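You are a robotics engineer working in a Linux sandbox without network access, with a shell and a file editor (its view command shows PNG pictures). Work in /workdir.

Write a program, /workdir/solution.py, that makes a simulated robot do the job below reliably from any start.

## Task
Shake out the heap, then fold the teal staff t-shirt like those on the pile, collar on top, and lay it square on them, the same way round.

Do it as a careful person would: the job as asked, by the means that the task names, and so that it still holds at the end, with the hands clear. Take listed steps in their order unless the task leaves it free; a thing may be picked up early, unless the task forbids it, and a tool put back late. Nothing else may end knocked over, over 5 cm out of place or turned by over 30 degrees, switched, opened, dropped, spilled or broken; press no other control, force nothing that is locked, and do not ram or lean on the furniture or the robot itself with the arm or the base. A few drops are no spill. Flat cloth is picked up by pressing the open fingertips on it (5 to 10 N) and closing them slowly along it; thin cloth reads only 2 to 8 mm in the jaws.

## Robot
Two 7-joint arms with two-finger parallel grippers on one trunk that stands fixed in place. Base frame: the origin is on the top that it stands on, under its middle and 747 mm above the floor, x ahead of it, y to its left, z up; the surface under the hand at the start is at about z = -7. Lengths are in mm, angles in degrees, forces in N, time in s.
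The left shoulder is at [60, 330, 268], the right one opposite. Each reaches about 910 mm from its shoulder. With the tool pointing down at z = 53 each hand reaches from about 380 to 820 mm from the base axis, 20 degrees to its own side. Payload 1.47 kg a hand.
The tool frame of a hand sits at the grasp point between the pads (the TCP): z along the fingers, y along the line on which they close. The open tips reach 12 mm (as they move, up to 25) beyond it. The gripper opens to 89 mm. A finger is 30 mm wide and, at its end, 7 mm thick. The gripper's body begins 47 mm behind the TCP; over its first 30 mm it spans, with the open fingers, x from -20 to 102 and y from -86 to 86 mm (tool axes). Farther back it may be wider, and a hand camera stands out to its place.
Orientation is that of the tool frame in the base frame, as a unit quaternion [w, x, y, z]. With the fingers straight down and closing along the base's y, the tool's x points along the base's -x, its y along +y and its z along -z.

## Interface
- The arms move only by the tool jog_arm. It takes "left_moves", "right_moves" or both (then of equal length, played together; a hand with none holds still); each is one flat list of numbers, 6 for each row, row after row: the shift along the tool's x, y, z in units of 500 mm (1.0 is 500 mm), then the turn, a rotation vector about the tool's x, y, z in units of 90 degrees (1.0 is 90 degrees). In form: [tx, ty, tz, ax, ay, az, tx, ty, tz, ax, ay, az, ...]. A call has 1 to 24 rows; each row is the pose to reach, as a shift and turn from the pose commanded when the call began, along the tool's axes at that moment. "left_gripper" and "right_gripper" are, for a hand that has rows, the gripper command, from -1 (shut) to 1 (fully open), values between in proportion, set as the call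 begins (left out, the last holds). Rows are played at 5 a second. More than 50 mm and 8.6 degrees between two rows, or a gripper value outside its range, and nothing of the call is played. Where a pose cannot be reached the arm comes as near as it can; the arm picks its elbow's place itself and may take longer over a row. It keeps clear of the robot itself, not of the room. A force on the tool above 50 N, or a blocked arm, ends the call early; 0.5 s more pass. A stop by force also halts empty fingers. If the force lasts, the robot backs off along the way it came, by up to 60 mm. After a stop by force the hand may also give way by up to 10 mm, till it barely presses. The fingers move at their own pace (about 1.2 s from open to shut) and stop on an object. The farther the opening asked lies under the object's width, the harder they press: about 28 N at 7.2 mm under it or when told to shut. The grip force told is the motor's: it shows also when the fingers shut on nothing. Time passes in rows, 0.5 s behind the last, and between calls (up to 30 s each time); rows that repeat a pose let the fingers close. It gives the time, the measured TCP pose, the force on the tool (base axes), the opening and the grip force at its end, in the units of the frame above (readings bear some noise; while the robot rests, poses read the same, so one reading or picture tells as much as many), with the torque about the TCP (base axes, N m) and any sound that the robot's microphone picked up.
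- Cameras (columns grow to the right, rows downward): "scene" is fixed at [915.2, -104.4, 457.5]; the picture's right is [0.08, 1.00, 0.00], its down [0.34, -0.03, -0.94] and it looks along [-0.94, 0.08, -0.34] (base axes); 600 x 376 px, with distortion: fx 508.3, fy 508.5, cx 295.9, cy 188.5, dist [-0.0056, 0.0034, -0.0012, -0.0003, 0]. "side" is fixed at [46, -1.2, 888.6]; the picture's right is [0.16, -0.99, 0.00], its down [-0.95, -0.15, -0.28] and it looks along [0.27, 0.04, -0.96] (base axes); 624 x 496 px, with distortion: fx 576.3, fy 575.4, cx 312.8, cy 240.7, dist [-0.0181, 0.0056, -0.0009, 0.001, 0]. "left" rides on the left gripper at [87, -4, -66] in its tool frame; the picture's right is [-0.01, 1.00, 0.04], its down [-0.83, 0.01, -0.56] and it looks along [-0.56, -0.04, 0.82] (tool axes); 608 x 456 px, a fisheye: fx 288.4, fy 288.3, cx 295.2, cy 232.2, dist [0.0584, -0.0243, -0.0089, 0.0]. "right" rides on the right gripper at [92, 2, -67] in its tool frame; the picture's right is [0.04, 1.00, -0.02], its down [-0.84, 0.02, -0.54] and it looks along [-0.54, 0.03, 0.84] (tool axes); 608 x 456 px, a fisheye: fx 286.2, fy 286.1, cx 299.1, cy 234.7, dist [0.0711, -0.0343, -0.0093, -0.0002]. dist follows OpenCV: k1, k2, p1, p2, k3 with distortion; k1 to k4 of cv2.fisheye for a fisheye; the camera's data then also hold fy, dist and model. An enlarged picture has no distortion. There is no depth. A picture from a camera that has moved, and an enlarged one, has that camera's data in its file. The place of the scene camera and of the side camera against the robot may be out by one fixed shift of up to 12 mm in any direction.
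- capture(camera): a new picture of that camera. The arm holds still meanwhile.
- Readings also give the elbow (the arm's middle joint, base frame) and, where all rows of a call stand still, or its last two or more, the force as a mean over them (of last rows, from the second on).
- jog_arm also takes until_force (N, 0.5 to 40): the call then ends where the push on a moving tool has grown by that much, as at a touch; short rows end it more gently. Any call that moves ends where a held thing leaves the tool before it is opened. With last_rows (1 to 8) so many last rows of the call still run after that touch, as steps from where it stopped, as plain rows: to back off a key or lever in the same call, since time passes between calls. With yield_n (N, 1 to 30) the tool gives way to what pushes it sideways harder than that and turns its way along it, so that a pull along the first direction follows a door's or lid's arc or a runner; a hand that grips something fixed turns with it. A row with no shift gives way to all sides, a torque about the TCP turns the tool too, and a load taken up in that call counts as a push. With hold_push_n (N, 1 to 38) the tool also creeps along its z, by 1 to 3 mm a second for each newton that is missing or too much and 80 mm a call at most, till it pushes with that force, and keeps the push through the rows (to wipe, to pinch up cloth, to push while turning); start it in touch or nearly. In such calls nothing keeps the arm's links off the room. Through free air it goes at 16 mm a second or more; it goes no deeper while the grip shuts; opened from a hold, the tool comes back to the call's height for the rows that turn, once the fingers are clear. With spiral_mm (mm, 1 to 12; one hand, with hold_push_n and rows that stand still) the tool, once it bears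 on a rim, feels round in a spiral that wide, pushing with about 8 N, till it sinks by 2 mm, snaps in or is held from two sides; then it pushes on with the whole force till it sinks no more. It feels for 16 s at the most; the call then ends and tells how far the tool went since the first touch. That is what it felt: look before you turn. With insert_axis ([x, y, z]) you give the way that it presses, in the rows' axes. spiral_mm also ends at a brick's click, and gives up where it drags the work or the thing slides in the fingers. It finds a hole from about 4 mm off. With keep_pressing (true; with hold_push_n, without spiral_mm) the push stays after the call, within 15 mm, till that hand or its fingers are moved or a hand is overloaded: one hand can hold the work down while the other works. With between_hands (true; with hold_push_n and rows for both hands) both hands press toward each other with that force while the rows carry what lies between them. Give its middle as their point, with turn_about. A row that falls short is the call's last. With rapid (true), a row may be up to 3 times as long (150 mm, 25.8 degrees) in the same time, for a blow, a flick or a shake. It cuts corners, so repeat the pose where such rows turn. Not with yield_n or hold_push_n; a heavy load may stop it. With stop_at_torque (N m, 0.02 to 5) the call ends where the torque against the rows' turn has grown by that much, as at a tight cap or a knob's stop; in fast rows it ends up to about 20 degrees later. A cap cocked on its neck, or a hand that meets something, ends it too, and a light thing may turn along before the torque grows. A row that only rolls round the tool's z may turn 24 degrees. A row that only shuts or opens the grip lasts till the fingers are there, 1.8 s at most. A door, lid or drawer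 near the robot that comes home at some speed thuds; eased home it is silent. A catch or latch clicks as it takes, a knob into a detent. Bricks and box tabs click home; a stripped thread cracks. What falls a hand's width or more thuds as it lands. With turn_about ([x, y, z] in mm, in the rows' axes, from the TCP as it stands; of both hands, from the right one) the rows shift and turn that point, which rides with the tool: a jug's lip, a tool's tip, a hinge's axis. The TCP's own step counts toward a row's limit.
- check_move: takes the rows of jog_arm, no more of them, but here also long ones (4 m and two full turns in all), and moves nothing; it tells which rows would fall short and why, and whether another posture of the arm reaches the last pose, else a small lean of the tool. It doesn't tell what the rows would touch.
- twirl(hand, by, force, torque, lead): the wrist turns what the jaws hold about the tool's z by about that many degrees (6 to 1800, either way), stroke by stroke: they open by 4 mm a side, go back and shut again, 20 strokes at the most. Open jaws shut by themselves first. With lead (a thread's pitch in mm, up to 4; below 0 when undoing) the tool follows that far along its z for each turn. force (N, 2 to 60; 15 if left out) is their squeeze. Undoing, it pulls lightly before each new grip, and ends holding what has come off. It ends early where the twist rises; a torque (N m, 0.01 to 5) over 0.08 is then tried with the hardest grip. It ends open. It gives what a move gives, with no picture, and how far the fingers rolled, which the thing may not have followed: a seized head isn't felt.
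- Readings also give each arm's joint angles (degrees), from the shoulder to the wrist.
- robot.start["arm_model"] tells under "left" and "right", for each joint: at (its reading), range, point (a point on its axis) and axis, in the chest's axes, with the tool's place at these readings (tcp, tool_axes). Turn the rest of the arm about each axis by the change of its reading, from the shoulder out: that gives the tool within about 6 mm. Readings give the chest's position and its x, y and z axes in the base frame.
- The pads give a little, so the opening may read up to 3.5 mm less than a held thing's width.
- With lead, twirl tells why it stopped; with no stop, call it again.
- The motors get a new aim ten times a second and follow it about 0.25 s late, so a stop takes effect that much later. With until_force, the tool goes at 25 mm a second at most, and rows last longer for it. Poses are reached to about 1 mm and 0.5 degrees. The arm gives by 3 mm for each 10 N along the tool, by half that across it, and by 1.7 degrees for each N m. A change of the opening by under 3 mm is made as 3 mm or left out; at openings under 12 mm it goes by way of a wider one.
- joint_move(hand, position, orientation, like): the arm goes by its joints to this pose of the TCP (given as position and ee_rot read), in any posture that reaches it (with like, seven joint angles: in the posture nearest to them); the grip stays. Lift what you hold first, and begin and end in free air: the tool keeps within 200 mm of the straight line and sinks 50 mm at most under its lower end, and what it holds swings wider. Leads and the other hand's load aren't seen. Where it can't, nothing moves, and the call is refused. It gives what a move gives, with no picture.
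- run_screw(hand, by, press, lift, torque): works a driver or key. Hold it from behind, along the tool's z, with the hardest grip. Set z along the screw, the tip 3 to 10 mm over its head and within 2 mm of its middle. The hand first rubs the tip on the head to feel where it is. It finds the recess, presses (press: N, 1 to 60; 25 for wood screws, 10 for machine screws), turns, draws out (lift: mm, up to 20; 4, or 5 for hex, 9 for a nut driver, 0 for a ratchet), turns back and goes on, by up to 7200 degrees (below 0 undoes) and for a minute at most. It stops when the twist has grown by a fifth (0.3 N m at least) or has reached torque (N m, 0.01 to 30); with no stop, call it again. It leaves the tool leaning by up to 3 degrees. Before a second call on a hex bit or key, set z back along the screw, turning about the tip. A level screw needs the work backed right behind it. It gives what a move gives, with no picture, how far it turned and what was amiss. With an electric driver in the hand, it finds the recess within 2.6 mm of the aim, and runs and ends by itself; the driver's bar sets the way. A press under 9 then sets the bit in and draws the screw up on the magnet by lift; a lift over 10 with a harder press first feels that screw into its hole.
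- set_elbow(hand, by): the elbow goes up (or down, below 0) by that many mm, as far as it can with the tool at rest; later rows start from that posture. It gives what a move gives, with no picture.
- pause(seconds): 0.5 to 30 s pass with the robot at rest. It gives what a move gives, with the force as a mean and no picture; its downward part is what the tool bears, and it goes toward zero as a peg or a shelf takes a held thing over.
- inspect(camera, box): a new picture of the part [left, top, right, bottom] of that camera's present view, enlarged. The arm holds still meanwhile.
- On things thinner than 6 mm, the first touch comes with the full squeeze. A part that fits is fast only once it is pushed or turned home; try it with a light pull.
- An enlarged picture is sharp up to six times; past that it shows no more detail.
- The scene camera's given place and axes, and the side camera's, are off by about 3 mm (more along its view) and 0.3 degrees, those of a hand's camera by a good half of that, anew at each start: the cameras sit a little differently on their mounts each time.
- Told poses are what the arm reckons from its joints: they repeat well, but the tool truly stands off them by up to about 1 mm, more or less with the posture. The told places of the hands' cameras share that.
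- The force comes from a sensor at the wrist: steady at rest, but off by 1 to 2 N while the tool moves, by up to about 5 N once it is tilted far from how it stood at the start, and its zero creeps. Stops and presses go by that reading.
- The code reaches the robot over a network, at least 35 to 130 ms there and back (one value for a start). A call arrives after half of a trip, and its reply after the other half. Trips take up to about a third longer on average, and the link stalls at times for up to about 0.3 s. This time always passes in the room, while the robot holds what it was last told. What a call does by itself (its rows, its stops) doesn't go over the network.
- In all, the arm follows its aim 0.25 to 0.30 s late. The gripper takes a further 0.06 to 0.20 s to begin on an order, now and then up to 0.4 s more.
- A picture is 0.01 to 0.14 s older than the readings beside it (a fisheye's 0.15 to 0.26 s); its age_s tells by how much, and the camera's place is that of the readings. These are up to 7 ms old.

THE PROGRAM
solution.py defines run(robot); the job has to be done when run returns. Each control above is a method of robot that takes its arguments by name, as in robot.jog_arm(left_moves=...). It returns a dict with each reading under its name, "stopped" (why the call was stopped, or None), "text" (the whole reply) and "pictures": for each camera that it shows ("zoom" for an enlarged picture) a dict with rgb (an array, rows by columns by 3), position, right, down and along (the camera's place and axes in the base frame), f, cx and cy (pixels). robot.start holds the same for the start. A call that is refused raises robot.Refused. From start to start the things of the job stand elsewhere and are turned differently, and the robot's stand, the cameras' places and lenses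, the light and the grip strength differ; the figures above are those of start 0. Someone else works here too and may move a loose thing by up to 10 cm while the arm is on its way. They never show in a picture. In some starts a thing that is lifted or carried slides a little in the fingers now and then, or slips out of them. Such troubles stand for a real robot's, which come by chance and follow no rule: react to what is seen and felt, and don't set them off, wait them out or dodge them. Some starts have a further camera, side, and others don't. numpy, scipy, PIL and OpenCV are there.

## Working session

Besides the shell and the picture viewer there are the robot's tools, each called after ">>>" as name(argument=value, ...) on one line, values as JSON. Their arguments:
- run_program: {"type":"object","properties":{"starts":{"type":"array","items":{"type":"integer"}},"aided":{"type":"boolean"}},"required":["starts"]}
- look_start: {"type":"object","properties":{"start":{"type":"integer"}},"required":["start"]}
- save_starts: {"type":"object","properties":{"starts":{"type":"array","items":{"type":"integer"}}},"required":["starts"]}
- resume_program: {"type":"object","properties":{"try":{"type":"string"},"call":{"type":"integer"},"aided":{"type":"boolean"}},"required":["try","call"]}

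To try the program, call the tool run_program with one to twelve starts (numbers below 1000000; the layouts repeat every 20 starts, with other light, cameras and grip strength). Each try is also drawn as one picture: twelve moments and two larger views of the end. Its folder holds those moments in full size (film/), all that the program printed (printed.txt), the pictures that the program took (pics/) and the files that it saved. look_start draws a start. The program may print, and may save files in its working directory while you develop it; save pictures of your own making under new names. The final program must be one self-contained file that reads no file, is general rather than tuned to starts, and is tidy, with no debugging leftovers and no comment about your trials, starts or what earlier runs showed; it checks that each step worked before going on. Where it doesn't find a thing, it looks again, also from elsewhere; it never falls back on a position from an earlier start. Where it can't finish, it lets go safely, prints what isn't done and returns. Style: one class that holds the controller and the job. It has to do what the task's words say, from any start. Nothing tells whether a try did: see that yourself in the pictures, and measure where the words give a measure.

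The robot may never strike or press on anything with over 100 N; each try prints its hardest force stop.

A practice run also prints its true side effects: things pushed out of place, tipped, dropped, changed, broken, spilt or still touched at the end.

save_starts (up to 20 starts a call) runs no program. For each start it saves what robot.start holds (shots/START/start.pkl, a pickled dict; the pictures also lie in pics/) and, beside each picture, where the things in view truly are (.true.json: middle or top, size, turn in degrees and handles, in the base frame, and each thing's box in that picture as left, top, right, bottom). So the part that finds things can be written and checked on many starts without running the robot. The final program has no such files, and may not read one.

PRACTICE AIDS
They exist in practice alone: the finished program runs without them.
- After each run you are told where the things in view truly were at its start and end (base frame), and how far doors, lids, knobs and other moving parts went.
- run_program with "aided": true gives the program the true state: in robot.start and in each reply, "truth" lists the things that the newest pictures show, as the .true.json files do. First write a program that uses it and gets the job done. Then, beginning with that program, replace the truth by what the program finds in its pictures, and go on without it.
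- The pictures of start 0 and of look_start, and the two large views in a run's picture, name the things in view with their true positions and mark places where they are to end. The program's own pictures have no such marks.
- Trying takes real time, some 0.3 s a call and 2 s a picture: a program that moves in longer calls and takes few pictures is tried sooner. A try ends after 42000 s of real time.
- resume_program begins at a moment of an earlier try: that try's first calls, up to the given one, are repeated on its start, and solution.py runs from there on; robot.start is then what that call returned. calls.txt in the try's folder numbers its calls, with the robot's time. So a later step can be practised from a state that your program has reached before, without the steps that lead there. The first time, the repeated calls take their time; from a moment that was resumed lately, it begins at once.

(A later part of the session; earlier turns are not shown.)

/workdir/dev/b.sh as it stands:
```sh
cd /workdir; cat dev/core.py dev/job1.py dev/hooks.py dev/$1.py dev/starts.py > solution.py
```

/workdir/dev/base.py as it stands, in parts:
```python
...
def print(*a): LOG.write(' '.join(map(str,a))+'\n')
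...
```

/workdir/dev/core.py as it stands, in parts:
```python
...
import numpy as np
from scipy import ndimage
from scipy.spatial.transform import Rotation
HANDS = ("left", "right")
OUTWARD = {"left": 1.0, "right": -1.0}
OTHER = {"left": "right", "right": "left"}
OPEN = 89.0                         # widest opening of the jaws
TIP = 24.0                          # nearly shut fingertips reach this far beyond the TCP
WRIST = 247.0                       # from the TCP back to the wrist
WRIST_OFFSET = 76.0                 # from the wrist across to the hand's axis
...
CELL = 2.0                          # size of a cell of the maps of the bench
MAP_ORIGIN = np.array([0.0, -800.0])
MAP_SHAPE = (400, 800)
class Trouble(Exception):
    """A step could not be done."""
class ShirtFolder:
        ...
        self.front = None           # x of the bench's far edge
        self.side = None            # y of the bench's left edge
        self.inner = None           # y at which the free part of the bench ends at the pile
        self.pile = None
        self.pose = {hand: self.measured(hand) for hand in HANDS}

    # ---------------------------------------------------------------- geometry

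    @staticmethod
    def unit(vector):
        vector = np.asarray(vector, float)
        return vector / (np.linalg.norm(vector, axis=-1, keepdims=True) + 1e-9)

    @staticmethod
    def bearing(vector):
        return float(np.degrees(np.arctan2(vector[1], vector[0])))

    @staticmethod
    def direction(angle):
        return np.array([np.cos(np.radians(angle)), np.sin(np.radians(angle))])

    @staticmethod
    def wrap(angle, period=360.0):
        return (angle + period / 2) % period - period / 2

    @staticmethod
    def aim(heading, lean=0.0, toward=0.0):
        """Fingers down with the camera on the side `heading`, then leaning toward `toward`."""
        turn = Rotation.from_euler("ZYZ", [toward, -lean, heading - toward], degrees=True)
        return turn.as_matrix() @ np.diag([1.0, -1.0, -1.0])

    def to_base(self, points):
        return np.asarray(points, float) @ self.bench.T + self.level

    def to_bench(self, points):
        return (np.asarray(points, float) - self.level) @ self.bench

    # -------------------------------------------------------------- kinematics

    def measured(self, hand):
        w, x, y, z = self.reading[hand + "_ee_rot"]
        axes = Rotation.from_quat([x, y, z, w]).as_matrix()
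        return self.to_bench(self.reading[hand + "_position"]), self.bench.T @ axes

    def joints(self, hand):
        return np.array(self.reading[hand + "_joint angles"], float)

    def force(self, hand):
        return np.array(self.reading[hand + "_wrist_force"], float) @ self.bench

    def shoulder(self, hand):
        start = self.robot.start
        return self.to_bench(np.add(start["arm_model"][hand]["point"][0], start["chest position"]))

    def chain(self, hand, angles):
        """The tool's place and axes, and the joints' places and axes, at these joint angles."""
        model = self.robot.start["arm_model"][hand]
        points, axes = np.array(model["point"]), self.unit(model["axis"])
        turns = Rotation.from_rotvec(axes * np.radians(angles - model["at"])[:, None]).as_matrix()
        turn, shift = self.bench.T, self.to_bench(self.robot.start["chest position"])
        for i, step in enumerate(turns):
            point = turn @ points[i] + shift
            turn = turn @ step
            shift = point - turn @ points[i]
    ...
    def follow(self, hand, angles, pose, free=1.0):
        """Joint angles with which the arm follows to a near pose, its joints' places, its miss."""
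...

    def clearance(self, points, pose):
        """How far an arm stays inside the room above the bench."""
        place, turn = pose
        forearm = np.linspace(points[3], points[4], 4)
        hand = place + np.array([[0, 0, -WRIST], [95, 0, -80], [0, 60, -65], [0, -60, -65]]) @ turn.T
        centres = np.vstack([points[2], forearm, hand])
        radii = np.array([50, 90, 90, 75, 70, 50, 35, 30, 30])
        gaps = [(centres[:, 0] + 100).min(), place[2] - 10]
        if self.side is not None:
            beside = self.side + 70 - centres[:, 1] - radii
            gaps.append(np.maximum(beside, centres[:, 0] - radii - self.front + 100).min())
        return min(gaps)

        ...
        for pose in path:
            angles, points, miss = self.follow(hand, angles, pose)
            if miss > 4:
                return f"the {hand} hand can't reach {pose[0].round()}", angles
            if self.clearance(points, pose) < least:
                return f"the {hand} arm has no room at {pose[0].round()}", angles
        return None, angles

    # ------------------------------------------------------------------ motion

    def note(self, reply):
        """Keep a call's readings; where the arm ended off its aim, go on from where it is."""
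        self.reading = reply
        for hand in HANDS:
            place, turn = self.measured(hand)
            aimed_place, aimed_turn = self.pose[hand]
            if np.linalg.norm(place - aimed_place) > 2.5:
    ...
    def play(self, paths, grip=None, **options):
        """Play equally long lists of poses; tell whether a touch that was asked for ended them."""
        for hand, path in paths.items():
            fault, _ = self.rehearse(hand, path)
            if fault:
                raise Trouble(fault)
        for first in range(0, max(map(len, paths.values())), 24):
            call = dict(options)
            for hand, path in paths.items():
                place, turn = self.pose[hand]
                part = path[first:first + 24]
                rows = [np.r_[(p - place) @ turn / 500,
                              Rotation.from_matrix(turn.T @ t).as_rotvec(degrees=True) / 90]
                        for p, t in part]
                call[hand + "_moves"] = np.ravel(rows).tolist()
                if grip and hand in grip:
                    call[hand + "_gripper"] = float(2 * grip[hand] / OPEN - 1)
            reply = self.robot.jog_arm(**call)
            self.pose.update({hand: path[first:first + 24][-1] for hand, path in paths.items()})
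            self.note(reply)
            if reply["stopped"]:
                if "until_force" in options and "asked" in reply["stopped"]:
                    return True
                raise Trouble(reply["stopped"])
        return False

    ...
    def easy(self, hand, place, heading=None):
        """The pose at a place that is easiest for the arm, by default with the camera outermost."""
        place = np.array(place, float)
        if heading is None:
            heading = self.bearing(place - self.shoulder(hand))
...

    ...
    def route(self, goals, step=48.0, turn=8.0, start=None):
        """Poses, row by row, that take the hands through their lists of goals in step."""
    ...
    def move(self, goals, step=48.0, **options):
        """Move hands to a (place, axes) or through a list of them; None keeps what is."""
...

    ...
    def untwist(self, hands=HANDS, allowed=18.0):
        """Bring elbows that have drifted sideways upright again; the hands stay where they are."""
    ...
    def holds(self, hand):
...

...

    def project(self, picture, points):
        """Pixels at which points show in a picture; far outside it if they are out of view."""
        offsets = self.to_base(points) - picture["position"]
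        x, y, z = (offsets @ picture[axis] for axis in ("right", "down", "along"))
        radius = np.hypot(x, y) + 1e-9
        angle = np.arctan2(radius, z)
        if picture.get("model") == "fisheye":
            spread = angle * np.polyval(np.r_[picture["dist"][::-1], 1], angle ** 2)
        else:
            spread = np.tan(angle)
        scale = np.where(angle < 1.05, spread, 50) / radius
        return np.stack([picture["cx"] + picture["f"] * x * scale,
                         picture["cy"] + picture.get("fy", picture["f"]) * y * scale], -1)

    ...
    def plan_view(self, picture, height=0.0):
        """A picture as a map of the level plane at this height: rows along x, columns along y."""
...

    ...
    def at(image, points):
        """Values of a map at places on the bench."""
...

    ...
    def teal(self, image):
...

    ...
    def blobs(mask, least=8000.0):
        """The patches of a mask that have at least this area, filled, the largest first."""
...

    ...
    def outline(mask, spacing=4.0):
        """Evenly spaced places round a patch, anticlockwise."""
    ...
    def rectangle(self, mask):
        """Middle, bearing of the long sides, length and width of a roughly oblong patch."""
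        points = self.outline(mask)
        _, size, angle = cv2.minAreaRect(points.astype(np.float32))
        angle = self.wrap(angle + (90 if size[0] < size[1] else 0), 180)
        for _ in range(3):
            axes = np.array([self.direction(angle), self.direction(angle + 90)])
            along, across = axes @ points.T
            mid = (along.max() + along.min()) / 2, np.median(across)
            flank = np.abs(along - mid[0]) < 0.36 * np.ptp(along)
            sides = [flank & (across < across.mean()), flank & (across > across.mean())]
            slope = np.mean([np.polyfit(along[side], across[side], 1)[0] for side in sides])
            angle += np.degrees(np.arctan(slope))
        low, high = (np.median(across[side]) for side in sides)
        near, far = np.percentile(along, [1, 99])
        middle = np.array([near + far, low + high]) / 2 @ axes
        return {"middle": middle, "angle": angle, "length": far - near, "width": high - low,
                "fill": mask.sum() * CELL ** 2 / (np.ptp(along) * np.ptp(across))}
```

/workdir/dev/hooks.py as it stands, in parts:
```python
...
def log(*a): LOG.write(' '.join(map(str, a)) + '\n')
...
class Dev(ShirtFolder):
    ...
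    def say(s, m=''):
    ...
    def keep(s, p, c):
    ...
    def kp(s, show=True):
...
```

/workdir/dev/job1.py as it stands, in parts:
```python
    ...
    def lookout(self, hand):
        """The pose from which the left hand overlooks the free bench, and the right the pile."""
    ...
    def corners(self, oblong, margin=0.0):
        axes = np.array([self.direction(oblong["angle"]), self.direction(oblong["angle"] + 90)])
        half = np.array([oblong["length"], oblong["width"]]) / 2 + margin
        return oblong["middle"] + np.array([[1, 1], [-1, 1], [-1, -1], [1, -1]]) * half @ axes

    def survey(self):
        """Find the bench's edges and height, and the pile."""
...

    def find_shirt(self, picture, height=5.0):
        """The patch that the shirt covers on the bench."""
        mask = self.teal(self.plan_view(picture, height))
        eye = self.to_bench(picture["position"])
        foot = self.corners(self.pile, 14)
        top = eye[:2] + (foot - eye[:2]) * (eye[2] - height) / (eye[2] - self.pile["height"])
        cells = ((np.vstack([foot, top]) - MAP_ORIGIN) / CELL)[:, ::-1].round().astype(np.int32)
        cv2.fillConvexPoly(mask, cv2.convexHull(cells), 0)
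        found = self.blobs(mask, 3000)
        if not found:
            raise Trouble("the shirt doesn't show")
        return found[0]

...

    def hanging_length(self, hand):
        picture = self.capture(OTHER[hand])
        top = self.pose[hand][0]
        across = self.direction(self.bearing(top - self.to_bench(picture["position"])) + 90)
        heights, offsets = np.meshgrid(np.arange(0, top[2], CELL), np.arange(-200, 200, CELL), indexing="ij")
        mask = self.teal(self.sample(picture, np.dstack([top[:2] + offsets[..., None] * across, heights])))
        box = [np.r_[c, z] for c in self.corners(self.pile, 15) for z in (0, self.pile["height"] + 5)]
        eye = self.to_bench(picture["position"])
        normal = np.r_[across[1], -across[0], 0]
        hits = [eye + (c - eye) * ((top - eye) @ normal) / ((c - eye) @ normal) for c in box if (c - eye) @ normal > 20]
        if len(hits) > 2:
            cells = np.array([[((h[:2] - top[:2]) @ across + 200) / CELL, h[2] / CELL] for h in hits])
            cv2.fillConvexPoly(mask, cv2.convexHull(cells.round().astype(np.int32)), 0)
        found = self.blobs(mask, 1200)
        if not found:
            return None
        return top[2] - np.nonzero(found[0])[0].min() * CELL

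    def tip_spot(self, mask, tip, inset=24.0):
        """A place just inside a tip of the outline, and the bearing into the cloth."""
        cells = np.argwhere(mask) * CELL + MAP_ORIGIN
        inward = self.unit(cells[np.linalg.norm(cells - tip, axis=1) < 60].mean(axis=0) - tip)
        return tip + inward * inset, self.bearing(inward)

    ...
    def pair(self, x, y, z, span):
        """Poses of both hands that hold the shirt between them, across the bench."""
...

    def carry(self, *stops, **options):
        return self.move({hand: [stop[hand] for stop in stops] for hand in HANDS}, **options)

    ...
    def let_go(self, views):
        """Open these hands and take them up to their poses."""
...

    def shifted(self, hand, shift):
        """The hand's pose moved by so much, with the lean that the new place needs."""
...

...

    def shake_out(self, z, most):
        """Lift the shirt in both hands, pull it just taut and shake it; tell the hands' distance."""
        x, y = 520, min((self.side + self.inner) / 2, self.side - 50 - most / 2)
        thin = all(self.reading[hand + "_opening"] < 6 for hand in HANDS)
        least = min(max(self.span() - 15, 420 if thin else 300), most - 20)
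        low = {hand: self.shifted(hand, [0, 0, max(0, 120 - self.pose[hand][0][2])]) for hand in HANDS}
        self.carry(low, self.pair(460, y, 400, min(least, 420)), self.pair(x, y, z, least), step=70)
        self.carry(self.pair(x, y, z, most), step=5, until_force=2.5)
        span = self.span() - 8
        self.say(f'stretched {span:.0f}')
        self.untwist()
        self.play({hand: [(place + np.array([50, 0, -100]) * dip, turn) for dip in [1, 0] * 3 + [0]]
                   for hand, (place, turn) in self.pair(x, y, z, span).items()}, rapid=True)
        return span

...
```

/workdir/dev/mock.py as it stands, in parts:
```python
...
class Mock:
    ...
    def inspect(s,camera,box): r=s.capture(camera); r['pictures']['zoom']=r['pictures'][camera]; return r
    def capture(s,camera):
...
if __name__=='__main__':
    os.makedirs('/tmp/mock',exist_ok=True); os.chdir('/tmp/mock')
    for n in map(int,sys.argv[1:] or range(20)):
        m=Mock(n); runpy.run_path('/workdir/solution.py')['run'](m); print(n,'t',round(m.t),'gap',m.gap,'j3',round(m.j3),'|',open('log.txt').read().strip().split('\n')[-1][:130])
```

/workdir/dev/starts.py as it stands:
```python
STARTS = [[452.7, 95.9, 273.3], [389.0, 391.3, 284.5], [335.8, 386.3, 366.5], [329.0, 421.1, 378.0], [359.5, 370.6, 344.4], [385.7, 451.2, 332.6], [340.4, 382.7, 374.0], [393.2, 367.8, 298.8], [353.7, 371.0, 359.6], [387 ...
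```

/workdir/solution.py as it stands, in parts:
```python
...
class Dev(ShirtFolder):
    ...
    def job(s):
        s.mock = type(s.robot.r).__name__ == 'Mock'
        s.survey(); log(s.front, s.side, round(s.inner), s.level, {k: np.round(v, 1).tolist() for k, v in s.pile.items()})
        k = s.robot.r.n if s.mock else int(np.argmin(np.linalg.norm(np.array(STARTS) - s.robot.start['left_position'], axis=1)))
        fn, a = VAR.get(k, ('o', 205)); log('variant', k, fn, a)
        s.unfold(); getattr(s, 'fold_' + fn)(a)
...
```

View /workdir/v/a.jpg

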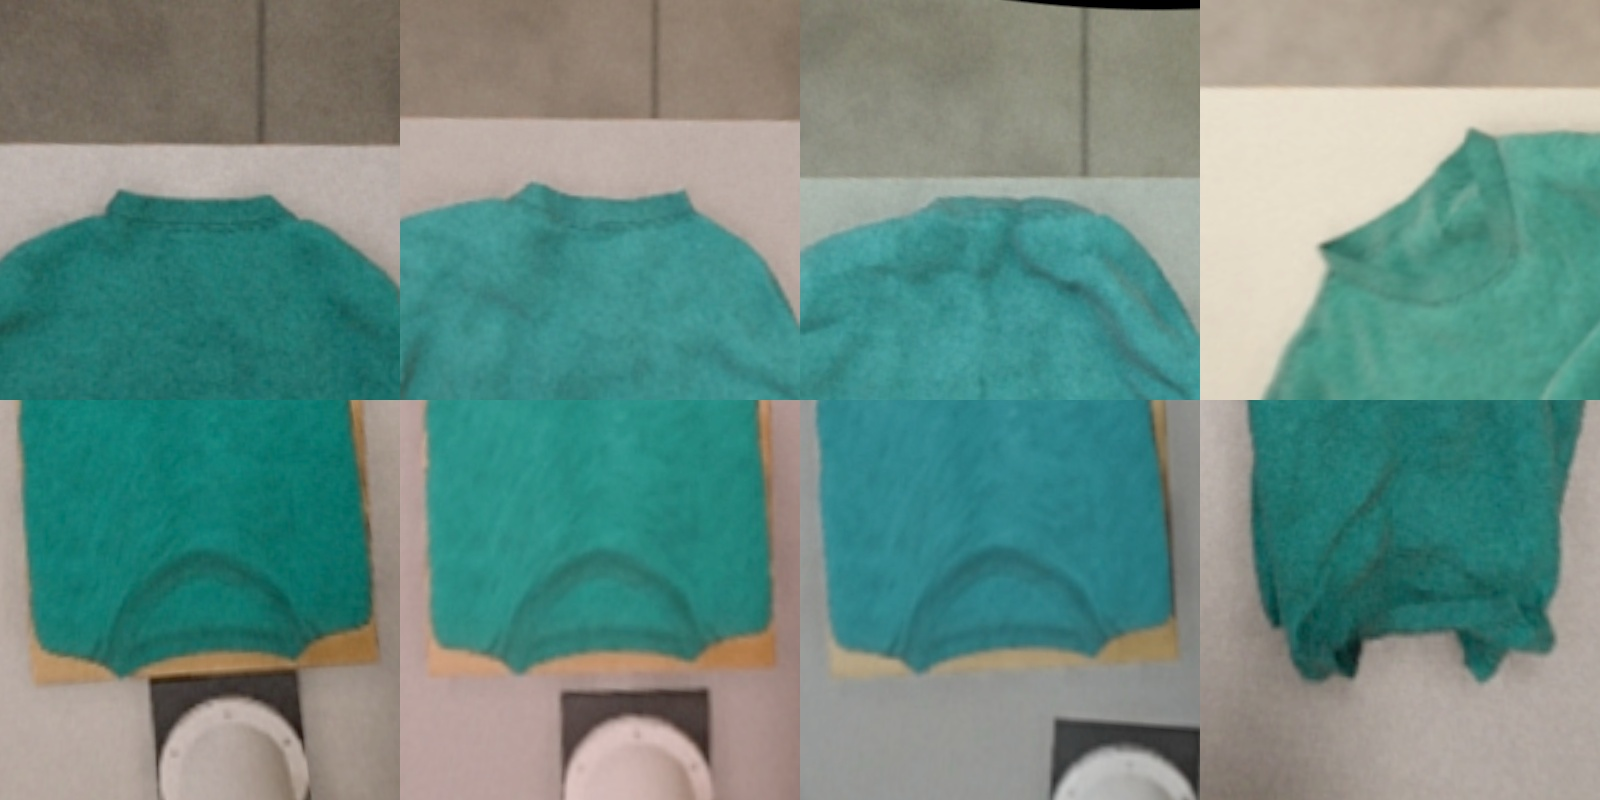

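```bash
cd /workdir && cp -r dev /workdir/dev_old2 && python - <<'E'
import re
s=open('dev/core.py').read()
a=s.index('    def clearance(self'); b=s.index('    # ------------------------------------------------------------------ motion')
new='''    @staticmethod
    def balls(points, pose):
        """Centres and radii of balls that cover an arm, from its foot to its fingers."""
        place, turn = pose
        hand = np.array([[0, 0, -WRIST], [0, 0, -180], [0, 0, -110], [95, 0, -80], [0, 50, -65],
                         [0, -50, -65], [0, 0, 0]])
        centres = np.vstack([np.linspace(points[0] - [0, 0, 230], points[0], 4),
                             np.linspace(points[0], points[2], 4), np.linspace(points[3], points[4], 5),
                             place + hand @ turn.T])
        return centres, np.array([55] * 4 + [65] * 4 + [70] * 5 + [50, 45, 55, 35, 30, 30, 20])

    def clearance(self, balls):
        """How far an arm stays inside the room above the bench, and off the camera's post."""
        centres, radii = (part[7:] for part in balls)
        gaps = [(centres[:, 0] + 100).min(), centres[-1, 2] - 10,
                (np.hypot(centres[:, 0], centres[:, 1]) - radii - 25).min()]
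        if self.side is not None:
            radii = radii + np.r_[-15, 20, 20, 10, np.zeros(9)]
            beside = self.side + 70 - centres[:, 1] - radii
            gaps.append(np.maximum(beside, centres[:, 0] - radii - self.front + 100).min())
        return min(gaps)

    def rehearse(self, paths):
        """Why the arms can't follow these paths together, or None if they can."""
        angles = {hand: self.joints(hand) for hand in HANDS}
        balls = {}
        for hand in HANDS:
            place, turn, points, _ = self.chain(hand, angles[hand])
            balls[hand] = self.balls(points, (place, turn))

        def gaps():
            (left, left_radii), (right, right_radii) = balls.values()
            apart = np.linalg.norm(left[:, None] - right, axis=2) - left_radii[:, None] - right_radii
            return np.array([self.clearance(balls["left"]), self.clearance(balls["right"]), apart.min()])

        least = np.minimum(0.0, gaps() - 3)
        for row in zip(*paths.values()):
            for hand, pose in zip(paths, row):
                angles[hand], points, miss = self.follow(hand, angles[hand], pose)
                if miss > 4:
                    return f"the {hand} hand can't reach {pose[0].round()}"
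                balls[hand] = self.balls(points, pose)
            for name, short in zip(("left arm", "right arm", "two arms"), gaps() < least):
                if short:
                    return f"no room for the {name} at {np.round([pose[0] for pose in row]).tolist()}"
        return None

'''
s=s[:a]+new+s[b:]
s=s.replace('''        for hand, path in paths.items():
            fault, _ = self.rehearse(hand, path)
            if fault:
                raise Trouble(fault)
''','''        fault = self.rehearse(paths)
        if fault:
            raise Trouble(fault)
''')
s=s.replace('''    def project(self, picture, points):''','''    def enlarge(self, camera, picture, place, radius):
        """A sharper picture of what lies round a place that this camera's picture shows."""
        pixels = self.project(picture, place + radius * np.array([[1, 0, 0], [0, 1, 0], [-1, 0, 0], [0, -1, 0]]))
        pixels = np.clip(pixels, 0, np.array(picture["rgb"].shape[1::-1]) - 1).astype(int)
        box = np.r_[pixels.min(axis=0), pixels.max(axis=0)].tolist()
        return self.robot.inspect(camera=camera, box=box)["pictures"]["zoom"]

    def project(self, picture, points):''')
s=s.replace('''    @staticmethod
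    def wrap(angle''','''    def axes(self, angle):
        """The directions along a bearing and to the left of it, as rows."""
        return np.array([self.direction(angle), self.direction(angle + 90)])

    @staticmethod
    def wrap(angle''')
s=s.replace("axes = np.array([self.direction(angle), self.direction(angle + 90)])\n            along","axes = self.axes(angle)\n            along")
open('dev/core.py','w').write(s)

s=open('dev/job1.py').read()
a=s.index('    def find_shirt(self')
s=s[:a].replace('''        axes = np.array([self.direction(oblong["angle"]), self.direction(oblong["angle"] + 90)])
''','').replace('* half @ axes','* half @ self.axes(oblong["angle"])')
s+='''    def find_shirt(self, picture, height=5.0, near=None):
        """The patch that the shirt covers beside the pile: the largest, or that nearest a place."""
        mask = self.teal(self.plan_view(picture, height))
        eye = self.to_bench(picture["position"])
        foot = self.corners(self.pile, 14)
        top = eye[:2] + (foot - eye[:2]) * (eye[2] - height) / (eye[2] - self.pile["height"])
        cells = ((np.vstack([foot, top]) - MAP_ORIGIN) / CELL)[:, ::-1].round().astype(np.int32)
        cv2.fillConvexPoly(mask, cv2.convexHull(cells), 0)
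        found = self.blobs(mask, 2000)
        if not found:
            raise Trouble("the shirt doesn't show")
        if near is None:
            return found[0]
        return min(found, key=lambda patch: np.linalg.norm(self.outline(patch) - near, axis=1).min())

    # ---------------------------------------------------------------- handling

    def approach(self, spots, above=130.0):
        """Goals that bring the open fingertips down on the cloth at (place, heading)."""
        return {hand: [self.easy(hand, np.r_[place, TIP + above], heading),
                       (np.r_[place, TIP + 45], self.aim(heading)), (np.r_[place, TIP + 4], self.aim(heading))]
                for hand, (place, heading) in spots.items()}

    def pinch(self, spots, width=56.0, above=130.0, force=6):
        """Press the open fingertips on the cloth and shut them; tell whether all hold cloth."""
        self.move(self.approach(spots, above), step=80, grip=dict.fromkeys(spots, width))
        self.play({hand: [self.pose[hand]] * 2 for hand in spots}, dict.fromkeys(spots, 0), hold_push_n=force)
        self.say('pinched')
        return all(self.holds(hand) for hand in spots)

    def heading_for(self, hand, place, heading):
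        """This side for the camera, or the opposite one if the wrist can't turn so far."""
        reach = self.bearing(place - self.shoulder(hand)[:2])
        return heading if abs(self.wrap(heading - reach)) < 158 else heading + 180

    def tip_spot(self, hand, mask, tip, inset=24.0):
        """A place just inside a tip of the outline, and the heading out of the cloth."""
        cells = np.argwhere(mask) * CELL + MAP_ORIGIN
        outward = self.unit(tip - cells[np.linalg.norm(cells - tip, axis=1) < 60].mean(axis=0))
        place = tip - outward * inset
        return place, self.heading_for(hand, place, self.bearing(outward))

    def take_tip(self, hand, merit, near=None, mask=None, height=8.0, above=130.0):
        """Pinch the place on the shirt's outline that has the most merit and is in reach."""
        view = self.pose[hand]
        for inset in (24, 32, 40):
            if mask is None:
                mask = self.find_shirt(self.capture(hand), height, near)
            points = self.outline(mask)
            radius = np.linalg.norm(points - self.shoulder(hand)[:2], axis=1)
            usable = ((radius > 215) & (radius < 735) & (points[:, 0] > 150) & (points[:, 0] < self.front - 8)
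                      & (points[:, 1] > self.inner + 5) & (points[:, 1] < self.side - 8))
            merits = np.where(usable, merit(mask, points), -np.inf)
            while merits.max() > -np.inf:
                tip = points[np.argmax(merits)]
                spots = {hand: self.tip_spot(hand, mask, tip, inset)}
                if not self.rehearse(self.route(self.approach(spots, above), 80, 16)):
                    break
                merits[np.linalg.norm(points - tip, axis=1) < 40] = -np.inf
            else:
                raise Trouble(f"no tip of the shirt is in the {hand} hand's reach")
            if self.pinch(spots, above=above):
                return
            self.let_go({hand: view})
            mask = None
        raise Trouble(f"the {hand} hand got no hold of the shirt")

    def take_heap(self):
        def thinness(mask, points):
            return -self.at(cv2.blur(mask.astype(np.float32), (45, 45)), points) - 0.2 * (points[:, 0] < 180)

        self.take_tip("left", thinness, height=25, above=170)

    def hand_over(self, hand):
        """Shake the shirt in one hand, lay its lowest tip out, and take that with the other."""
        other, out = OTHER[hand], OUTWARD[hand]
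        if hand == "left":
            spot, start = np.array([420.0, self.inner + 170]), np.array([420.0, self.inner + 110])
            watch = np.array([470.0, spot[1] - 330, 260]), self.aim(-90, 55, 90)
        else:
            spot = start = np.array([400.0, min(self.inner + 270, 190)])
            watch = np.array([560.0, min(spot[1] + 250, self.side - 150), 200]), self.aim(55, 28, -125)
        reach = self.bearing(spot - self.shoulder(hand)[:2])
        span = np.linalg.norm(spot - self.shoulder(hand)[:2]) - WRIST
        top = np.r_[spot, min(920, 340 + np.sqrt(635 ** 2 - span ** 2))]
        turn = self.aim(reach, 90, reach)
        rise = np.r_[(self.pose[hand][0][:2] + spot) / 2, 380]
        self.move({hand: [self.easy(hand, rise), (top, turn)],
                   other: [(np.r_[watch[0][:2], 420], self.aim(0)), watch]}, step=70)
        wrist = top - turn @ [WRIST_OFFSET, 0, WRIST]
        flicks = [self.aim(reach, 90 - drop, reach) for drop in [24, 48, 24, 0] * 2 + [24, 0] * 2]
        self.play({hand: [(wrist + t @ [WRIST_OFFSET, 0, WRIST], t) for t in flicks]}, rapid=True)
        length = self.hanging_length(hand)
        while length is None:
            if self.pose[hand][0][2] < 350 or not self.holds(hand):
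                raise Trouble("no cloth hangs from the hand")
            self.move({hand: self.easy(hand, self.pose[hand][0] - [0, 0, 140])}, step=80)
            length = self.hanging_length(hand)
        self.say(f'length {length:.0f}')
        first = np.r_[start, min(self.pose[hand][0][2], length + 30)]
        last = np.r_[start + [20, out * 320], max(length - 230, 120)]
        view = np.r_[450, min(start[1] - out * 90, self.side - 110), 380], self.aim(0, 6)
        self.move({hand: [self.easy(hand, first), self.easy(hand, last)], other: [(None, None), view]})
        self.take_tip(other, lambda mask, points: -out * points[:, 1], near=start + [0, out * 120])

'''
old=open('dev/job1.py').read()
s+=old[old.index('    def hanging_length'):old.index('    def tip_spot')]
s+='''    def pair(self, middle, z, span, angle=0.0, cameras=1):
        """Poses of both hands that hold the shirt between them, the cameras outside or inside."""
        across = self.direction(angle + 90) * span / 2
        return {hand: self.easy(hand, np.r_[middle + out * across, z], angle + 90 * out * cameras)
                for hand, out in OUTWARD.items()}

'''
s+=old[old.index('    def carry'):old.index('    def shake_out')]
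s+='''    def lane(self, span):
        """The y along which hands so far apart carry the shirt over the free bench."""
        return min((self.side + self.inner) / 2, self.side - 66 - span / 2)

    def shake_out(self, z, most):
        """Lift the shirt in both hands, pull it just taut and shake it; tell the hands' distance."""
        middle = [self.front - 100, self.lane(most)]
        least = min(max(self.span() - 15, 300), most - 20)
        low = {hand: self.shifted(hand, [0, 0, max(0, 120 - self.pose[hand][0][2])]) for hand in HANDS}
        self.carry(low, self.pair([460, middle[1]], 400, min(least, 420)), self.pair(middle, z, least), step=70)
        self.carry(self.pair(middle, z, most), step=5, until_force=2.5)
        span = self.span() - 8
        self.say(f'stretched {span:.0f}')
        self.untwist()
        self.play({hand: [(place + np.array([50, 0, -100]) * dip, turn) for dip in [1, 0] * 3 + [0]]
                   for hand, (place, turn) in self.pair(middle, z, span).items()}, rapid=True)
        return span

    def lay_out(self, span, depth, near=235.0, drag=40.0):
        """Lay the hanging shirt down toward the robot, with its lower end near the far edge."""
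        far, y = self.front - 70 + drag, self.lane(span)
        knee = max(depth - (far - drag - near), 130)
        self.carry(self.pair([far, y], depth + 30, span), self.pair([near, y], knee, span - 8))

    def find_hem(self, mask):
        """The left and the right corner of the hem, if it lies straight along the far side."""
        points = self.outline(mask)
        back, ahead = (self.unit(np.roll(points, shift, 0) - points) for shift in (10, -10))
        sharp = np.degrees(np.arctan2(ahead[:, 0] * back[:, 1] - ahead[:, 1] * back[:, 0],
                                      (ahead * back).sum(axis=1))) % 360
        corners = np.nonzero((sharp < 128) & (sharp == ndimage.minimum_filter1d(sharp, 15, mode="wrap")))[0]
        found = []
        for right in corners:
            for left in corners:
                edge = np.roll(points, -right, 0)[:(left - right) % len(points) + 1] - points[right]
                length, along = np.linalg.norm(edge[-1]), self.unit(edge[-1])
                if 385 < length < 520 and along[1] > 0.75:
                    wobble = np.abs(edge @ [-along[1], along[0]]).max()
                    skew = max(abs(back[right] @ along), abs(ahead[left] @ along))
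                    if wobble < 36 and skew < 0.62:
                        found.append((wobble + 30 * skew, left, right))
        return points[list(min(found)[1:])] if found else None

    def take_hem(self, corners):
        angle = self.bearing(corners[0] - corners[1]) - 90
        spots = {}
        for (hand, out), corner in zip(OUTWARD.items(), corners):
            place = corner - np.array([20, 22 * out]) @ self.axes(angle)
            spots[hand] = place, self.heading_for(hand, place, angle + 90 * out)
        if not self.pinch(spots):
            raise Trouble("a corner of the hem wasn't caught")

    def find_collar(self, mask, near, angle):
        """The middle of the collar's edge, the bearing out of it, and the outline's misfit there."""
        depth = (ndimage.distance_transform_edt(mask) - ndimage.distance_transform_edt(1 - mask)) * CELL
        points = self.outline(mask)
        points = points[np.linalg.norm(points - near, axis=1) < 90]
        across = np.arange(-120.0, 121.0, 5)
        form = np.stack([np.interp(np.abs(across), [0, 35, 62, 78, 120], [0, 0, 6, -15, -31]), across], -1)
        best = np.inf, np.array(near), angle
        for turn in angle + np.arange(-18, 19, 2.0) if len(points) else []:
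            for size in (0.95, 1.05, 1.15):
                misses = self.at(depth, points[:, None] + form * [1, size] @ self.axes(turn))
                misfits = np.abs(misses - misses.mean(axis=1, keepdims=True)).mean(axis=1)
                if misfits.min() < best[0]:
                    best = misfits.min(), points[np.argmin(misfits)], turn
        return best[1], best[2], best[0]

    def lay_collar(self, span):
        """Lay the upper half out; the collar's middle if the shirt hangs by its hem, else None."""
        self.lay_out(span, 610, near=self.front - 335, drag=95)
        near = np.array([self.front - 30, self.lane(span)])
        self.capture("right")
        picture = self.capture("left")
        neck, angle, misfit = self.find_collar(self.find_shirt(picture, 4, near), near, 0)
        self.enlarge("left", picture, np.r_[neck - [30, 0], 4], 130)
        return self.judge_collar(neck, angle, misfit)

    def swap_hands(self):
        """Put both held corners down, one behind the other, and take each with the other hand."""
        y = min(self.side - 270, self.inner + 330)
        line = self.inner + 75
        ends = {"left": np.array([self.front - 80, line + 10]), "right": np.array([self.front - 340, line])}
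        self.carry(self.pair([420, y], 600, 380), self.pair([420, y], 230, 310, -30),
                   {"left": self.easy("left", np.r_[ends["left"], 40], 0),
                    "right": self.easy("right", np.r_[ends["right"], 40], -95)}, step=60)
        self.let_go({hand: self.lookout(hand) for hand in HANDS})
        mask = self.find_shirt(self.capture("left"), 8)
        points = self.outline(mask)
        spots = {}
        for hand in HANDS:
            near = points[np.linalg.norm(points - ends[OTHER[hand]], axis=1) < 70]
            if not len(near):
                raise Trouble("a corner of the hem doesn't show where it was put down")
            cover = self.at(cv2.blur(mask.astype(np.float32), (35, 35)), near)
            place, heading = self.tip_spot(hand, mask, near[np.argmin(cover)], 28)
            best = 75 if hand == "left" else 0
            spots[hand] = place, self.heading_for(hand, place, best + self.wrap(heading - best, 180))
        if not self.pinch(spots, above=150):
            raise Trouble("a corner of the hem wasn't caught")

    def spread(self):
        """Work the shirt round until it hangs by its hem, lying back up; tell where its collar is."""
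        hand, most = "right", 690
        for lay in range(8):
            span = self.shake_out(620 if lay == 0 else 710, most)
            most = 690
            if 385 < span < 490:
                neck, front_up = self.lay_collar(span)
                if neck is not None and not front_up:
                    return neck
                if neck is not None:
                    self.swap_hands()
                    most = 500
                    continue
            else:
                self.lay_out(span, 400 if span > 675 else 500 if span > 560 else 620)
            self.carry(self.pair([250, self.lane(span)], 110, span - 40))
            self.let_go({hand: self.lookout(hand) if hand == "left" else self.easy(hand, [440, 50, 450], 0)})
            near = [400, self.lane(span)]
            mask = self.find_shirt(self.capture(hand), near=near)
            hem = self.find_hem(mask)
            self.kp(); self.say(f'LAID {lay} {None if hem is None else hem.round().tolist()}')
            if hem is None:
                self.take_tip(hand, lambda mask, points: points[:, 0], near, mask)
                hand = OTHER[hand]
            else:
                holder = OTHER[hand]
                self.let_go({holder: self.shifted(holder, [120, 0, 90])})
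                self.take_hem(hem)
                most = 500
        raise Trouble("the shirt didn't come open")

'''
open('dev/job1.py','w').write(s)
E
cat > dev/job2.py <<'E'
    # ----------------------------------------------------------------- folding

    def rim(self, mask, starts, angle):
        """Where lines from places inside a patch, along a bearing, leave it."""
        steps = np.arange(0, 400.0)
        places = np.asarray(starts)[:, None] + steps[:, None] * self.direction(angle)
        return places[np.arange(len(places)), np.argmax(self.at(mask, places) < 0.5, axis=1)]

    def straight_edge(self, mask, inside, angle, offsets):
        """The edge of a patch beyond a place: its point straight ahead, and the bearing out of it."""
        axes = self.axes(angle)
        ahead = (self.rim(mask, inside + offsets[:, None] * axes[1], angle) - inside) @ axes[0]
        slope, middle = stats.siegelslopes(ahead, offsets)
        return inside + middle * axes[0], angle - np.degrees(np.arctan(slope))

    def halve(self, neck):
        """Carry the hem over to just short of the collar, and let it go."""
        span, y = self.span(), neck[1]
        self.carry(self.pair([neck[0] - 260, y], 290, span), self.pair([neck[0] - 150, y], 190, span),
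                   self.pair([neck[0] - 62, y], 55, span), step=44)
        self.let_go({hand: self.lookout(hand) for hand in HANDS})

    def turn_over(self, neck):
        """Take the halved shirt by its crease and lay it front up beside the pile, collar nearest."""
        mask = self.find_shirt(self.capture("left"), 14)
        crease, angle = self.straight_edge(mask, neck - [200, 0], 180, np.arange(-170.0, 171, 10))
        axes = self.axes(angle - 180)
        starts = crease + np.arange(20.0, 45, 5)[:, None] * axes[0]
        sides = [np.median((self.rim(mask, starts, angle - 90 * out) - crease) @ axes[1]) for out in (1, -1)]
        crease = crease + axes[1] * np.mean(sides)
        length = (neck - crease) @ axes[0]
        self.kp(); self.say(f'HALVED len {length:.0f} angle {angle - 180:.1f} width {sides[0] - sides[1]:.0f} off {(neck - crease) @ axes[1]:.0f}')
        span = sides[0] - sides[1] - 64
        spots = {hand: (crease + np.array([20, out * span / 2]) @ axes, angle + 90 * out) for hand, out in OUTWARD.items()}
        if not self.pinch(spots):
            raise Trouble("the crease wasn't caught")
        span -= 4
        angle = -20.0
        axes = self.axes(angle)
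        grip = np.array([min(self.front - 45, 555), 0.0])
        grip[1] = min(self.shoulder("right")[1] + np.sqrt(700 ** 2 - (grip[0] - self.shoulder("right")[0]) ** 2),
                      self.inner + 290)
        end = grip + np.array([10, -142]) @ axes
        start = end - axes[0] * (length + 15)
        top = self.pile["height"]
        last = self.pair(end, 50, span, angle, -1)
        last["right"] = last["right"][0] + [0, 0, top], last["right"][1]
        last = {hand: (place, self.aim(angle - 90 * OUTWARD[hand], 20, angle + 180)) for hand, (place, _) in last.items()}
        self.carry(self.pair(crease + [70, 0], 150, span, 0, -1), self.pair(crease + [190, 0], length + 110, span, 0, -1),
                   self.pair(start, length + 100, span, angle, -1), step=44)
        self.untwist()
        self.capture('scene'); self.kp(); self.say('UP')
        self.carry(self.pair(start, length + 40, span, angle, -1), self.pair(end - axes[0] * 80, 140, span, angle, -1), last, step=36)
        self.let_go({"left": self.easy("left", [430, end[1] + 140, 490], 0), "right": self.lookout("right")})
        return end + axes[0] * 20, angle

    def draping(self, grips, across, height, lean):
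        """Poses that put the fingertips above the pile: so far along, across and above its top."""
        pile = self.pile
        poses = {}
        for hand, along in grips.items():
            tip = np.r_[pile["middle"] + np.array([along, across]) @ self.axes(pile["angle"]), pile["height"] + height]
            if hand == "left":
                offset = tip - self.shoulder(hand)
                stretch = np.interp(np.linalg.norm(offset + [0, 0, 110]), [700, 880], [0, 1])
                full = 75 + np.degrees(np.arctan2(offset[2], np.hypot(*offset[:2])))
                toward = pile["angle"] - 90
                turn = self.aim(pile["angle"], 45 + stretch * (full - 45), toward + stretch * (self.bearing(offset) - toward))
            elif lean:
                turn = self.aim(pile["angle"], lean, pile["angle"] - 90)
            else:
                turn = self.easy(hand, tip + [0, 0, TIP], pile["angle"])[1]
            poses[hand] = tip - TIP * turn[:, 2], turn
        return poses

    def fold_onto_pile(self, crease, angle):
        """Lift the halved shirt along one side's fold, and drape it on the pile with both sides under."""
        V = self.V
        picture = self.capture("left")
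        axes = self.axes(angle)
        neck, neck_angle, misfit = self.find_collar(self.find_shirt(picture, 6), crease - axes[0] * 328, angle + 180)
        mask = self.find_shirt(picture, 14)
        crease, angle = self.straight_edge(mask, crease - axes[0] * 120, angle, np.arange(60.0, 181, 10))
        axes = self.axes(angle)
        starts = crease + axes[1] * 120 - np.arange(20.0, 45, 5)[:, None] * axes[0]
        side = np.median((self.rim(mask, starts, angle + 90) - crease) @ axes[1])
        neck = self.judge_collar(neck, neck_angle, misfit, True)[0]
        length = (crease - neck) @ axes[0]
        self.capture('scene'); self.say(f'TURNED len {length:.0f} angle {angle:.1f} side {side:.0f} off {(neck - crease) @ axes[1]:.0f}')
        half = self.pile["width"] / 2
        line = half + 8
        spots = {"left": (neck + np.array([72, line]) @ axes, angle), "right": (crease + np.array([-V['end'], line]) @ axes, angle)}
        if not self.pinch(spots, V['width'], force=V['force']):
            raise Trouble("the side fold wasn't caught")
        span = self.span() - 3
        grips = {"left": 72 - length / 2, "right": 72 - length / 2 + span}
        edge = 232 + line - TIP
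        land = -half + 232 - line - 9
        peel = {hand: self.shifted(hand, np.r_[-axes[1] * 30, 130]) for hand in HANDS}
        self.carry(peel, self.draping(grips, 230, 380, 0), self.draping(grips, land + 140, edge + 140, 0), step=44)
        self.untwist()
        self.shots('HANGS')
        over = V['over']
        while np.linalg.norm(self.draping(grips, -half - over, edge - 66 - over, 0)["left"][0] - self.shoulder("left")) > 885:
            over -= 5
        self.carry(self.draping(grips, land, edge, 0), self.draping(grips, -half - over, edge - 66 - max(over, 0), 0), step=26)
        self.shots(f'BENT {over}')
        self.carry(self.draping(grips, -half + 30, edge - 88, 0), self.draping(grips, half - 90, 100, 25),
                   self.draping(grips, half - 18, 22, 45), step=26)
        self.shots('DOWN')
        self.play({hand: [self.pose[hand]] * 2 for hand in HANDS}, dict.fromkeys(HANDS, 28))
        self.move({hand: [(place - turn[:, 2] * 70, turn), self.lookout(hand)] for hand, (place, turn) in self.pose.items()})
        self.untwist()

E
python - <<'E'
s=open('/workdir/dev/hooks.py').read()
s+='''    def enlarge(s, c, pic, place, r):
        p = super().enlarge(c, pic, place, r); s.keep(p, 'zoom'); return p
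    def shots(s, m):
        s.capture('scene'); s.capture('right'); s.capture('left'); s.kp(); s.say(m); log('   q', s.joints('left'), s.joints('right'))
'''
open('/workdir/dev/hooks.py','w').write(s)
E
cat > dev/e7.py <<'E'
    # ---- mock stand-ins
    def take_tip(s, hand, merit, near=None, mask=None, height=8., above=130.):
        if not s.mock or near is None: return super().take_tip(hand, merit, near, mask, height, above)
        p, h = (np.array([480., 200]), 0) if mask is not None else (np.array(near) + [0, OUTWARD[hand] * 60], 90 * OUTWARD[hand])
        s.pinch({hand: (p, s.heading_for(hand, p, h))})
    def hanging_length(s, h): return 750. if s.mock else super().hanging_length(h)
    def shake_out(s, z, most):
        if s.reading['time'] > LIMIT: raise TimeoutError
        r = super().shake_out(z, most); s.nl += 1
        return [682, 620, 445, 445][s.nl - 1] if s.mock else r
    def find_hem(s, mask):
        if s.mock: return np.array([[s.front - 70, s.lane(620) + o * 232] for o in (1, -1)]) if s.nl == 2 else None
        return super().find_hem(mask)
    def find_shirt(s, picture, height=5., near=None):
        if s.mock and s.fake is not None:
            m = np.zeros(MAP_SHAPE, np.uint8); cv2.fillConvexPoly(m, ((s.corners(s.fake) - MAP_ORIGIN) / CELL)[:, ::-1].astype(np.int32), 1); return m
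        return super().find_shirt(picture, height, near)
    def swap_hands(s):
        s.fake = dict(middle=np.array([s.front - 210, s.inner + 200]), angle=0, length=310, width=290); s.say('SWAP'); super().swap_hands(); s.kp()
    def turn_over(s, neck):
        s.fake = dict(middle=neck - [164, 0], angle=0, length=328, width=464); c, a = super().turn_over(neck)
        s.fake = dict(middle=c - 164 * s.direction(a), angle=a, length=328, width=464); return c, a
    def judge_collar(s, neck, angle, misfit, turned=False):
        if s.mock: return (s.fake['middle'] - 164 * s.direction(s.fake['angle']) if turned else np.array([s.front - 30, s.lane(445)])), s.nl == 3
        K = s.kp(); err = neck - K[4, :2]
        held = all(min(np.linalg.norm(K[:2] - s.pose[h][0], axis=1)) < 90 for h in HANDS) and K[4, 2] < 30
        s.say(f'COLLAR err {err.round()} a {angle:.0f} fit {misfit:.1f} held {held} front {K[0,1] > K[1,1]}')
        if not held and not turned: return None, False
        return neck if np.linalg.norm(err) < 22 else K[4, :2], K[0, 1] > K[1, 1]
    def views(s, m):
        s.shots(m); c = np.r_[s.pile['middle'], 60]
        s.enlarge('right', s.capture('right'), c, 260)
        s.move({'right': (np.r_[c[0] + 120, c[1] - 230, 190], s.aim(-55, 20, 125))}, step=80, grip={'right': OPEN}); s.capture('right')
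        s.move({'right': s.lookout('right')}, step=80)
    def pat(s):
        P = s.pile; ax = s.axes(P['angle']); top = P['height']
        for u, v in [(140, -115), (140, 0), (140, 115), (30, 115), (30, -115)]:
            p = P['middle'] + np.array([u, v]) @ ax; t = s.aim(P['angle'] + 90)
            s.move({'right': [(np.r_[p, top + TIP + z], t) for z in (60, 12)]}, step=80, grip={'right': 25}); s.say('pat')
            s.move({'right': (np.r_[p, top + TIP + 60], t)})
    def job(s):
        s.mock = type(s.robot.r).__name__ == 'Mock'; s.nl = 0; s.fake = None
        s.survey(); log(s.front, s.side, round(s.inner), s.level, {k: np.round(v, 1).tolist() for k, v in s.pile.items()})
        k = s.robot.r.n if s.mock else int(np.argmin(np.linalg.norm(np.array(STARTS) - s.robot.start['left_position'], axis=1)))
        s.V = dict(end=32, width=[56, 68][k % 2], force=[6, 9][k // 2 % 2], over=[45, 5, 80][k % 3]); log('variant', k, s.V)
        for attempt in range(3):
            try:
                if not any(map(s.holds, HANDS)): s.take_heap()
                if s.holds('left'): s.hand_over('left'); s.kp(); s.grip({'left': OPEN})
                s.hand_over('right'); s.kp()
                neck = s.spread(); break
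            except Trouble as e:
                s.say(f'TROUBLE {e}')
                if s.mock or s.reading['time'] > 120: raise
                if all(map(s.holds, HANDS)): s.let_go({'right': s.lookout('right')})
                else: s.let_go({h: s.lookout(h) for h in HANDS if not s.holds(h)})
        s.halve(neck); s.fold_onto_pile(*s.turn_over(neck)); s.views('END'); s.pat(); s.move({'right': s.lookout('right')}, step=80, grip={'right': OPEN}); s.views('PATTED')
LIMIT = 235
def run(robot):
    s = Dev(robot)
    try: s.job()
    except Exception as e: log([(f.name, f.lineno) for f in traceback.extract_tb(e.__traceback__)]); s.say(repr(e))
E
sed -i 's/^from scipy import ndimage$/from scipy import ndimage, stats/' dev/core.py
echo 'cd /workdir; cat dev/core.py dev/job1.py dev/job2.py dev/hooks.py dev/$1.py dev/starts.py > solution.py' > dev/b.sh
cat > dev/why.py <<'E'
"""why the guard refused in the mock: python dev/why.py start"""
import sys,os,numpy as np,traceback
sys.path.insert(0,'/workdir/dev'); import mock
os.chdir('/tmp/mock'); G={}; exec(open('/workdir/solution.py').read(),G)
for n in map(int,sys.argv[1:]):
    m=mock.Mock(n); s=G['Dev'](m); old=s.rehearse; out=[]
    def reh(paths):
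        r=old(paths)
        if r:
            a={h:s.joints(h) for h in s.pose}; out.clear(); B={h:s.balls(s.chain(h,a[h])[2],s.pose[h]) for h in a}
            for row in zip(*paths.values()):
                o=[]
                for h,p in zip(paths,row):
                    a[h],P,miss=s.follow(h,a[h],p); B[h]=s.balls(P,p); o+=[h[0],p[0].round(),a[h].round(),'c',round(s.clearance(B[h])),'m',round(miss)]
                D=np.linalg.norm(B['left'][0][:,None]-B['right'][0],axis=2)-B['left'][1][:,None]-B['right'][1]
                out.append(o+['gap',round(D.min()),[int(i) for i in np.unravel_index(D.argmin(),D.shape)]])
        return r
    s.rehearse=reh
    try: s.job()
    except Exception as e:
        for o in out[::max(1,len(out)//7)]+out[-1:]: print(*o)
        print(e,s.side,[f.name for f in traceback.extract_tb(e.__traceback__)])
E
sh dev/b.sh e7; sed -i "s/\[-1\]\[:130\])/[-1].split(' L[')[0][:130])/" dev/mock.py; (python dev/mock.py $(seq 0 9) > /tmp/m1 &) ; sed 's#/tmp/mock#/tmp/mock2#g' dev/mock.py > /tmp/mock2.py; python /tmp/mock2.py $(seq 10 19); sleep 5; cat /tmp/m1
```

```text
10 t 59 gap (33, 9, ()) j3 61 | [#25 1s t=59] Trouble('no room for the left arm at [[269.0, 468.0, 160.0], [269.0, -206.0, 160.0]]')
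11 t 60 gap (99, 17, (11, 16)) j3 58 | [#25 1s t=60] Trouble('no room for the left arm at [[235.0, 530.0, 130.0], [235.0, -144.0, 130.0]]')
12 t 59 gap (90, 17, (11, 16)) j3 53 | [#25 1s t=59] Trouble('no room for the left arm at [[302.0, 519.0, 191.0], [302.0, -157.0, 191.0]]')
13 t 83 gap (87, 17, (11, 16)) j3 57 | [#36 1s t=83] Trouble('no room for the left arm at [[267.0, 556.0, 256.0], [267.0, -56.0, 256.0]]')
14 t 60 gap (79, 17, (11, 16)) j3 71 | [#25 1s t=60] Trouble('no room for the left arm at [[271.0, 490.0, 161.0], [271.0, -184.0, 161.0]]')
15 t 60 gap (60, 9, ()) j3 55 | [#25 1s t=60] Trouble('no room for the left arm at [[301.0, 529.0, 190.0], [301.0, -147.0, 190.0]]')
16 t 59 gap (80, 17, (11, 16)) j3 53 | [#25 1s t=59] Trouble('no room for the left arm at [[268.0, 520.0, 160.0], [268.0, -154.0, 160.0]]')
17 t 59 gap (101, 17, (11, 16)) j3 60 | [#25 1s t=59] Trouble('no room for the left arm at [[235.0, 518.0, 130.0], [235.0, -156.0, 130.0]]')
18 t 59 gap (96, 17, (11, 16)) j3 57 | [#25 1s t=59] Trouble('no room for the left arm at [[300.0, 507.0, 190.0], [300.0, -169.0, 190.0]]')
19 t 59 gap (56, 17, (11, 16)) j3 57 | [#25 1s t=59] Trouble('no room for the left arm at [[235.0, 386.0, 130.0], [235.0, -288.0, 130.0]]')
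0 t 151 gap (23, 60, (13, 10)) j3 46 | [#72 3s t=151] Trouble('no room for the left arm at [[270.0, 296.0, 154.0], [270.0, -108.0, 154.0]]')
1 t 59 gap (84, 17, (11, 16)) j3 69 | [#25 1s t=59] Trouble('no room for the left arm at [[270.0, 490.0, 161.0], [270.0, -184.0, 161.0]]')
2 t 58 gap (84, 9, ()) j3 52 | [#25 1s t=58] Trouble('no room for the left arm at [[303.0, 533.0, 191.0], [303.0, -143.0, 191.0]]')
3 t 91 gap (40, 17, (11, 16)) j3 76 | [#38 1s t=91] Trouble('no room for the left arm at [[235.0, 398.0, 197.0], [235.0, -214.0, 197.0]]')
4 t 59 gap (73, 17, (11, 16)) j3 57 | [#25 1s t=59] Trouble('no room for the left arm at [[269.0, 500.0, 160.0], [269.0, -174.0, 160.0]]')
5 t 59 gap (95, 17, (11, 16)) j3 56 | [#25 1s t=59] Trouble('no room for the left arm at [[269.0, 526.0, 160.0], [269.0, -148.0, 160.0]]')
6 t 59 gap (73, 17, (11, 16)) j3 59 | [#25 1s t=59] Trouble('no room for the left arm at [[268.0, 494.0, 160.0], [268.0, -180.0, 160.0]]')
7 t 59 gap (80, 9, ()) j3 57 | [#25 1s t=59] Trouble('no room for the left arm at [[269.0, 516.0, 160.0], [269.0, -158.0, 160.0]]')
8 t 59 gap (15, 9, ()) j3 52 | [#25 1s t=59] Trouble('no room for the left arm at [[301.0, 537.0, 207.0], [301.0, -139.0, 207.0]]')
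9 t 127 gap (23, 57, (12, 13)) j3 40 | [#59 2s t=127] Trouble('no room for the two arms at [[257.0, -193.0, 174.0], [525.0, -193.0, 174.0]]')
```

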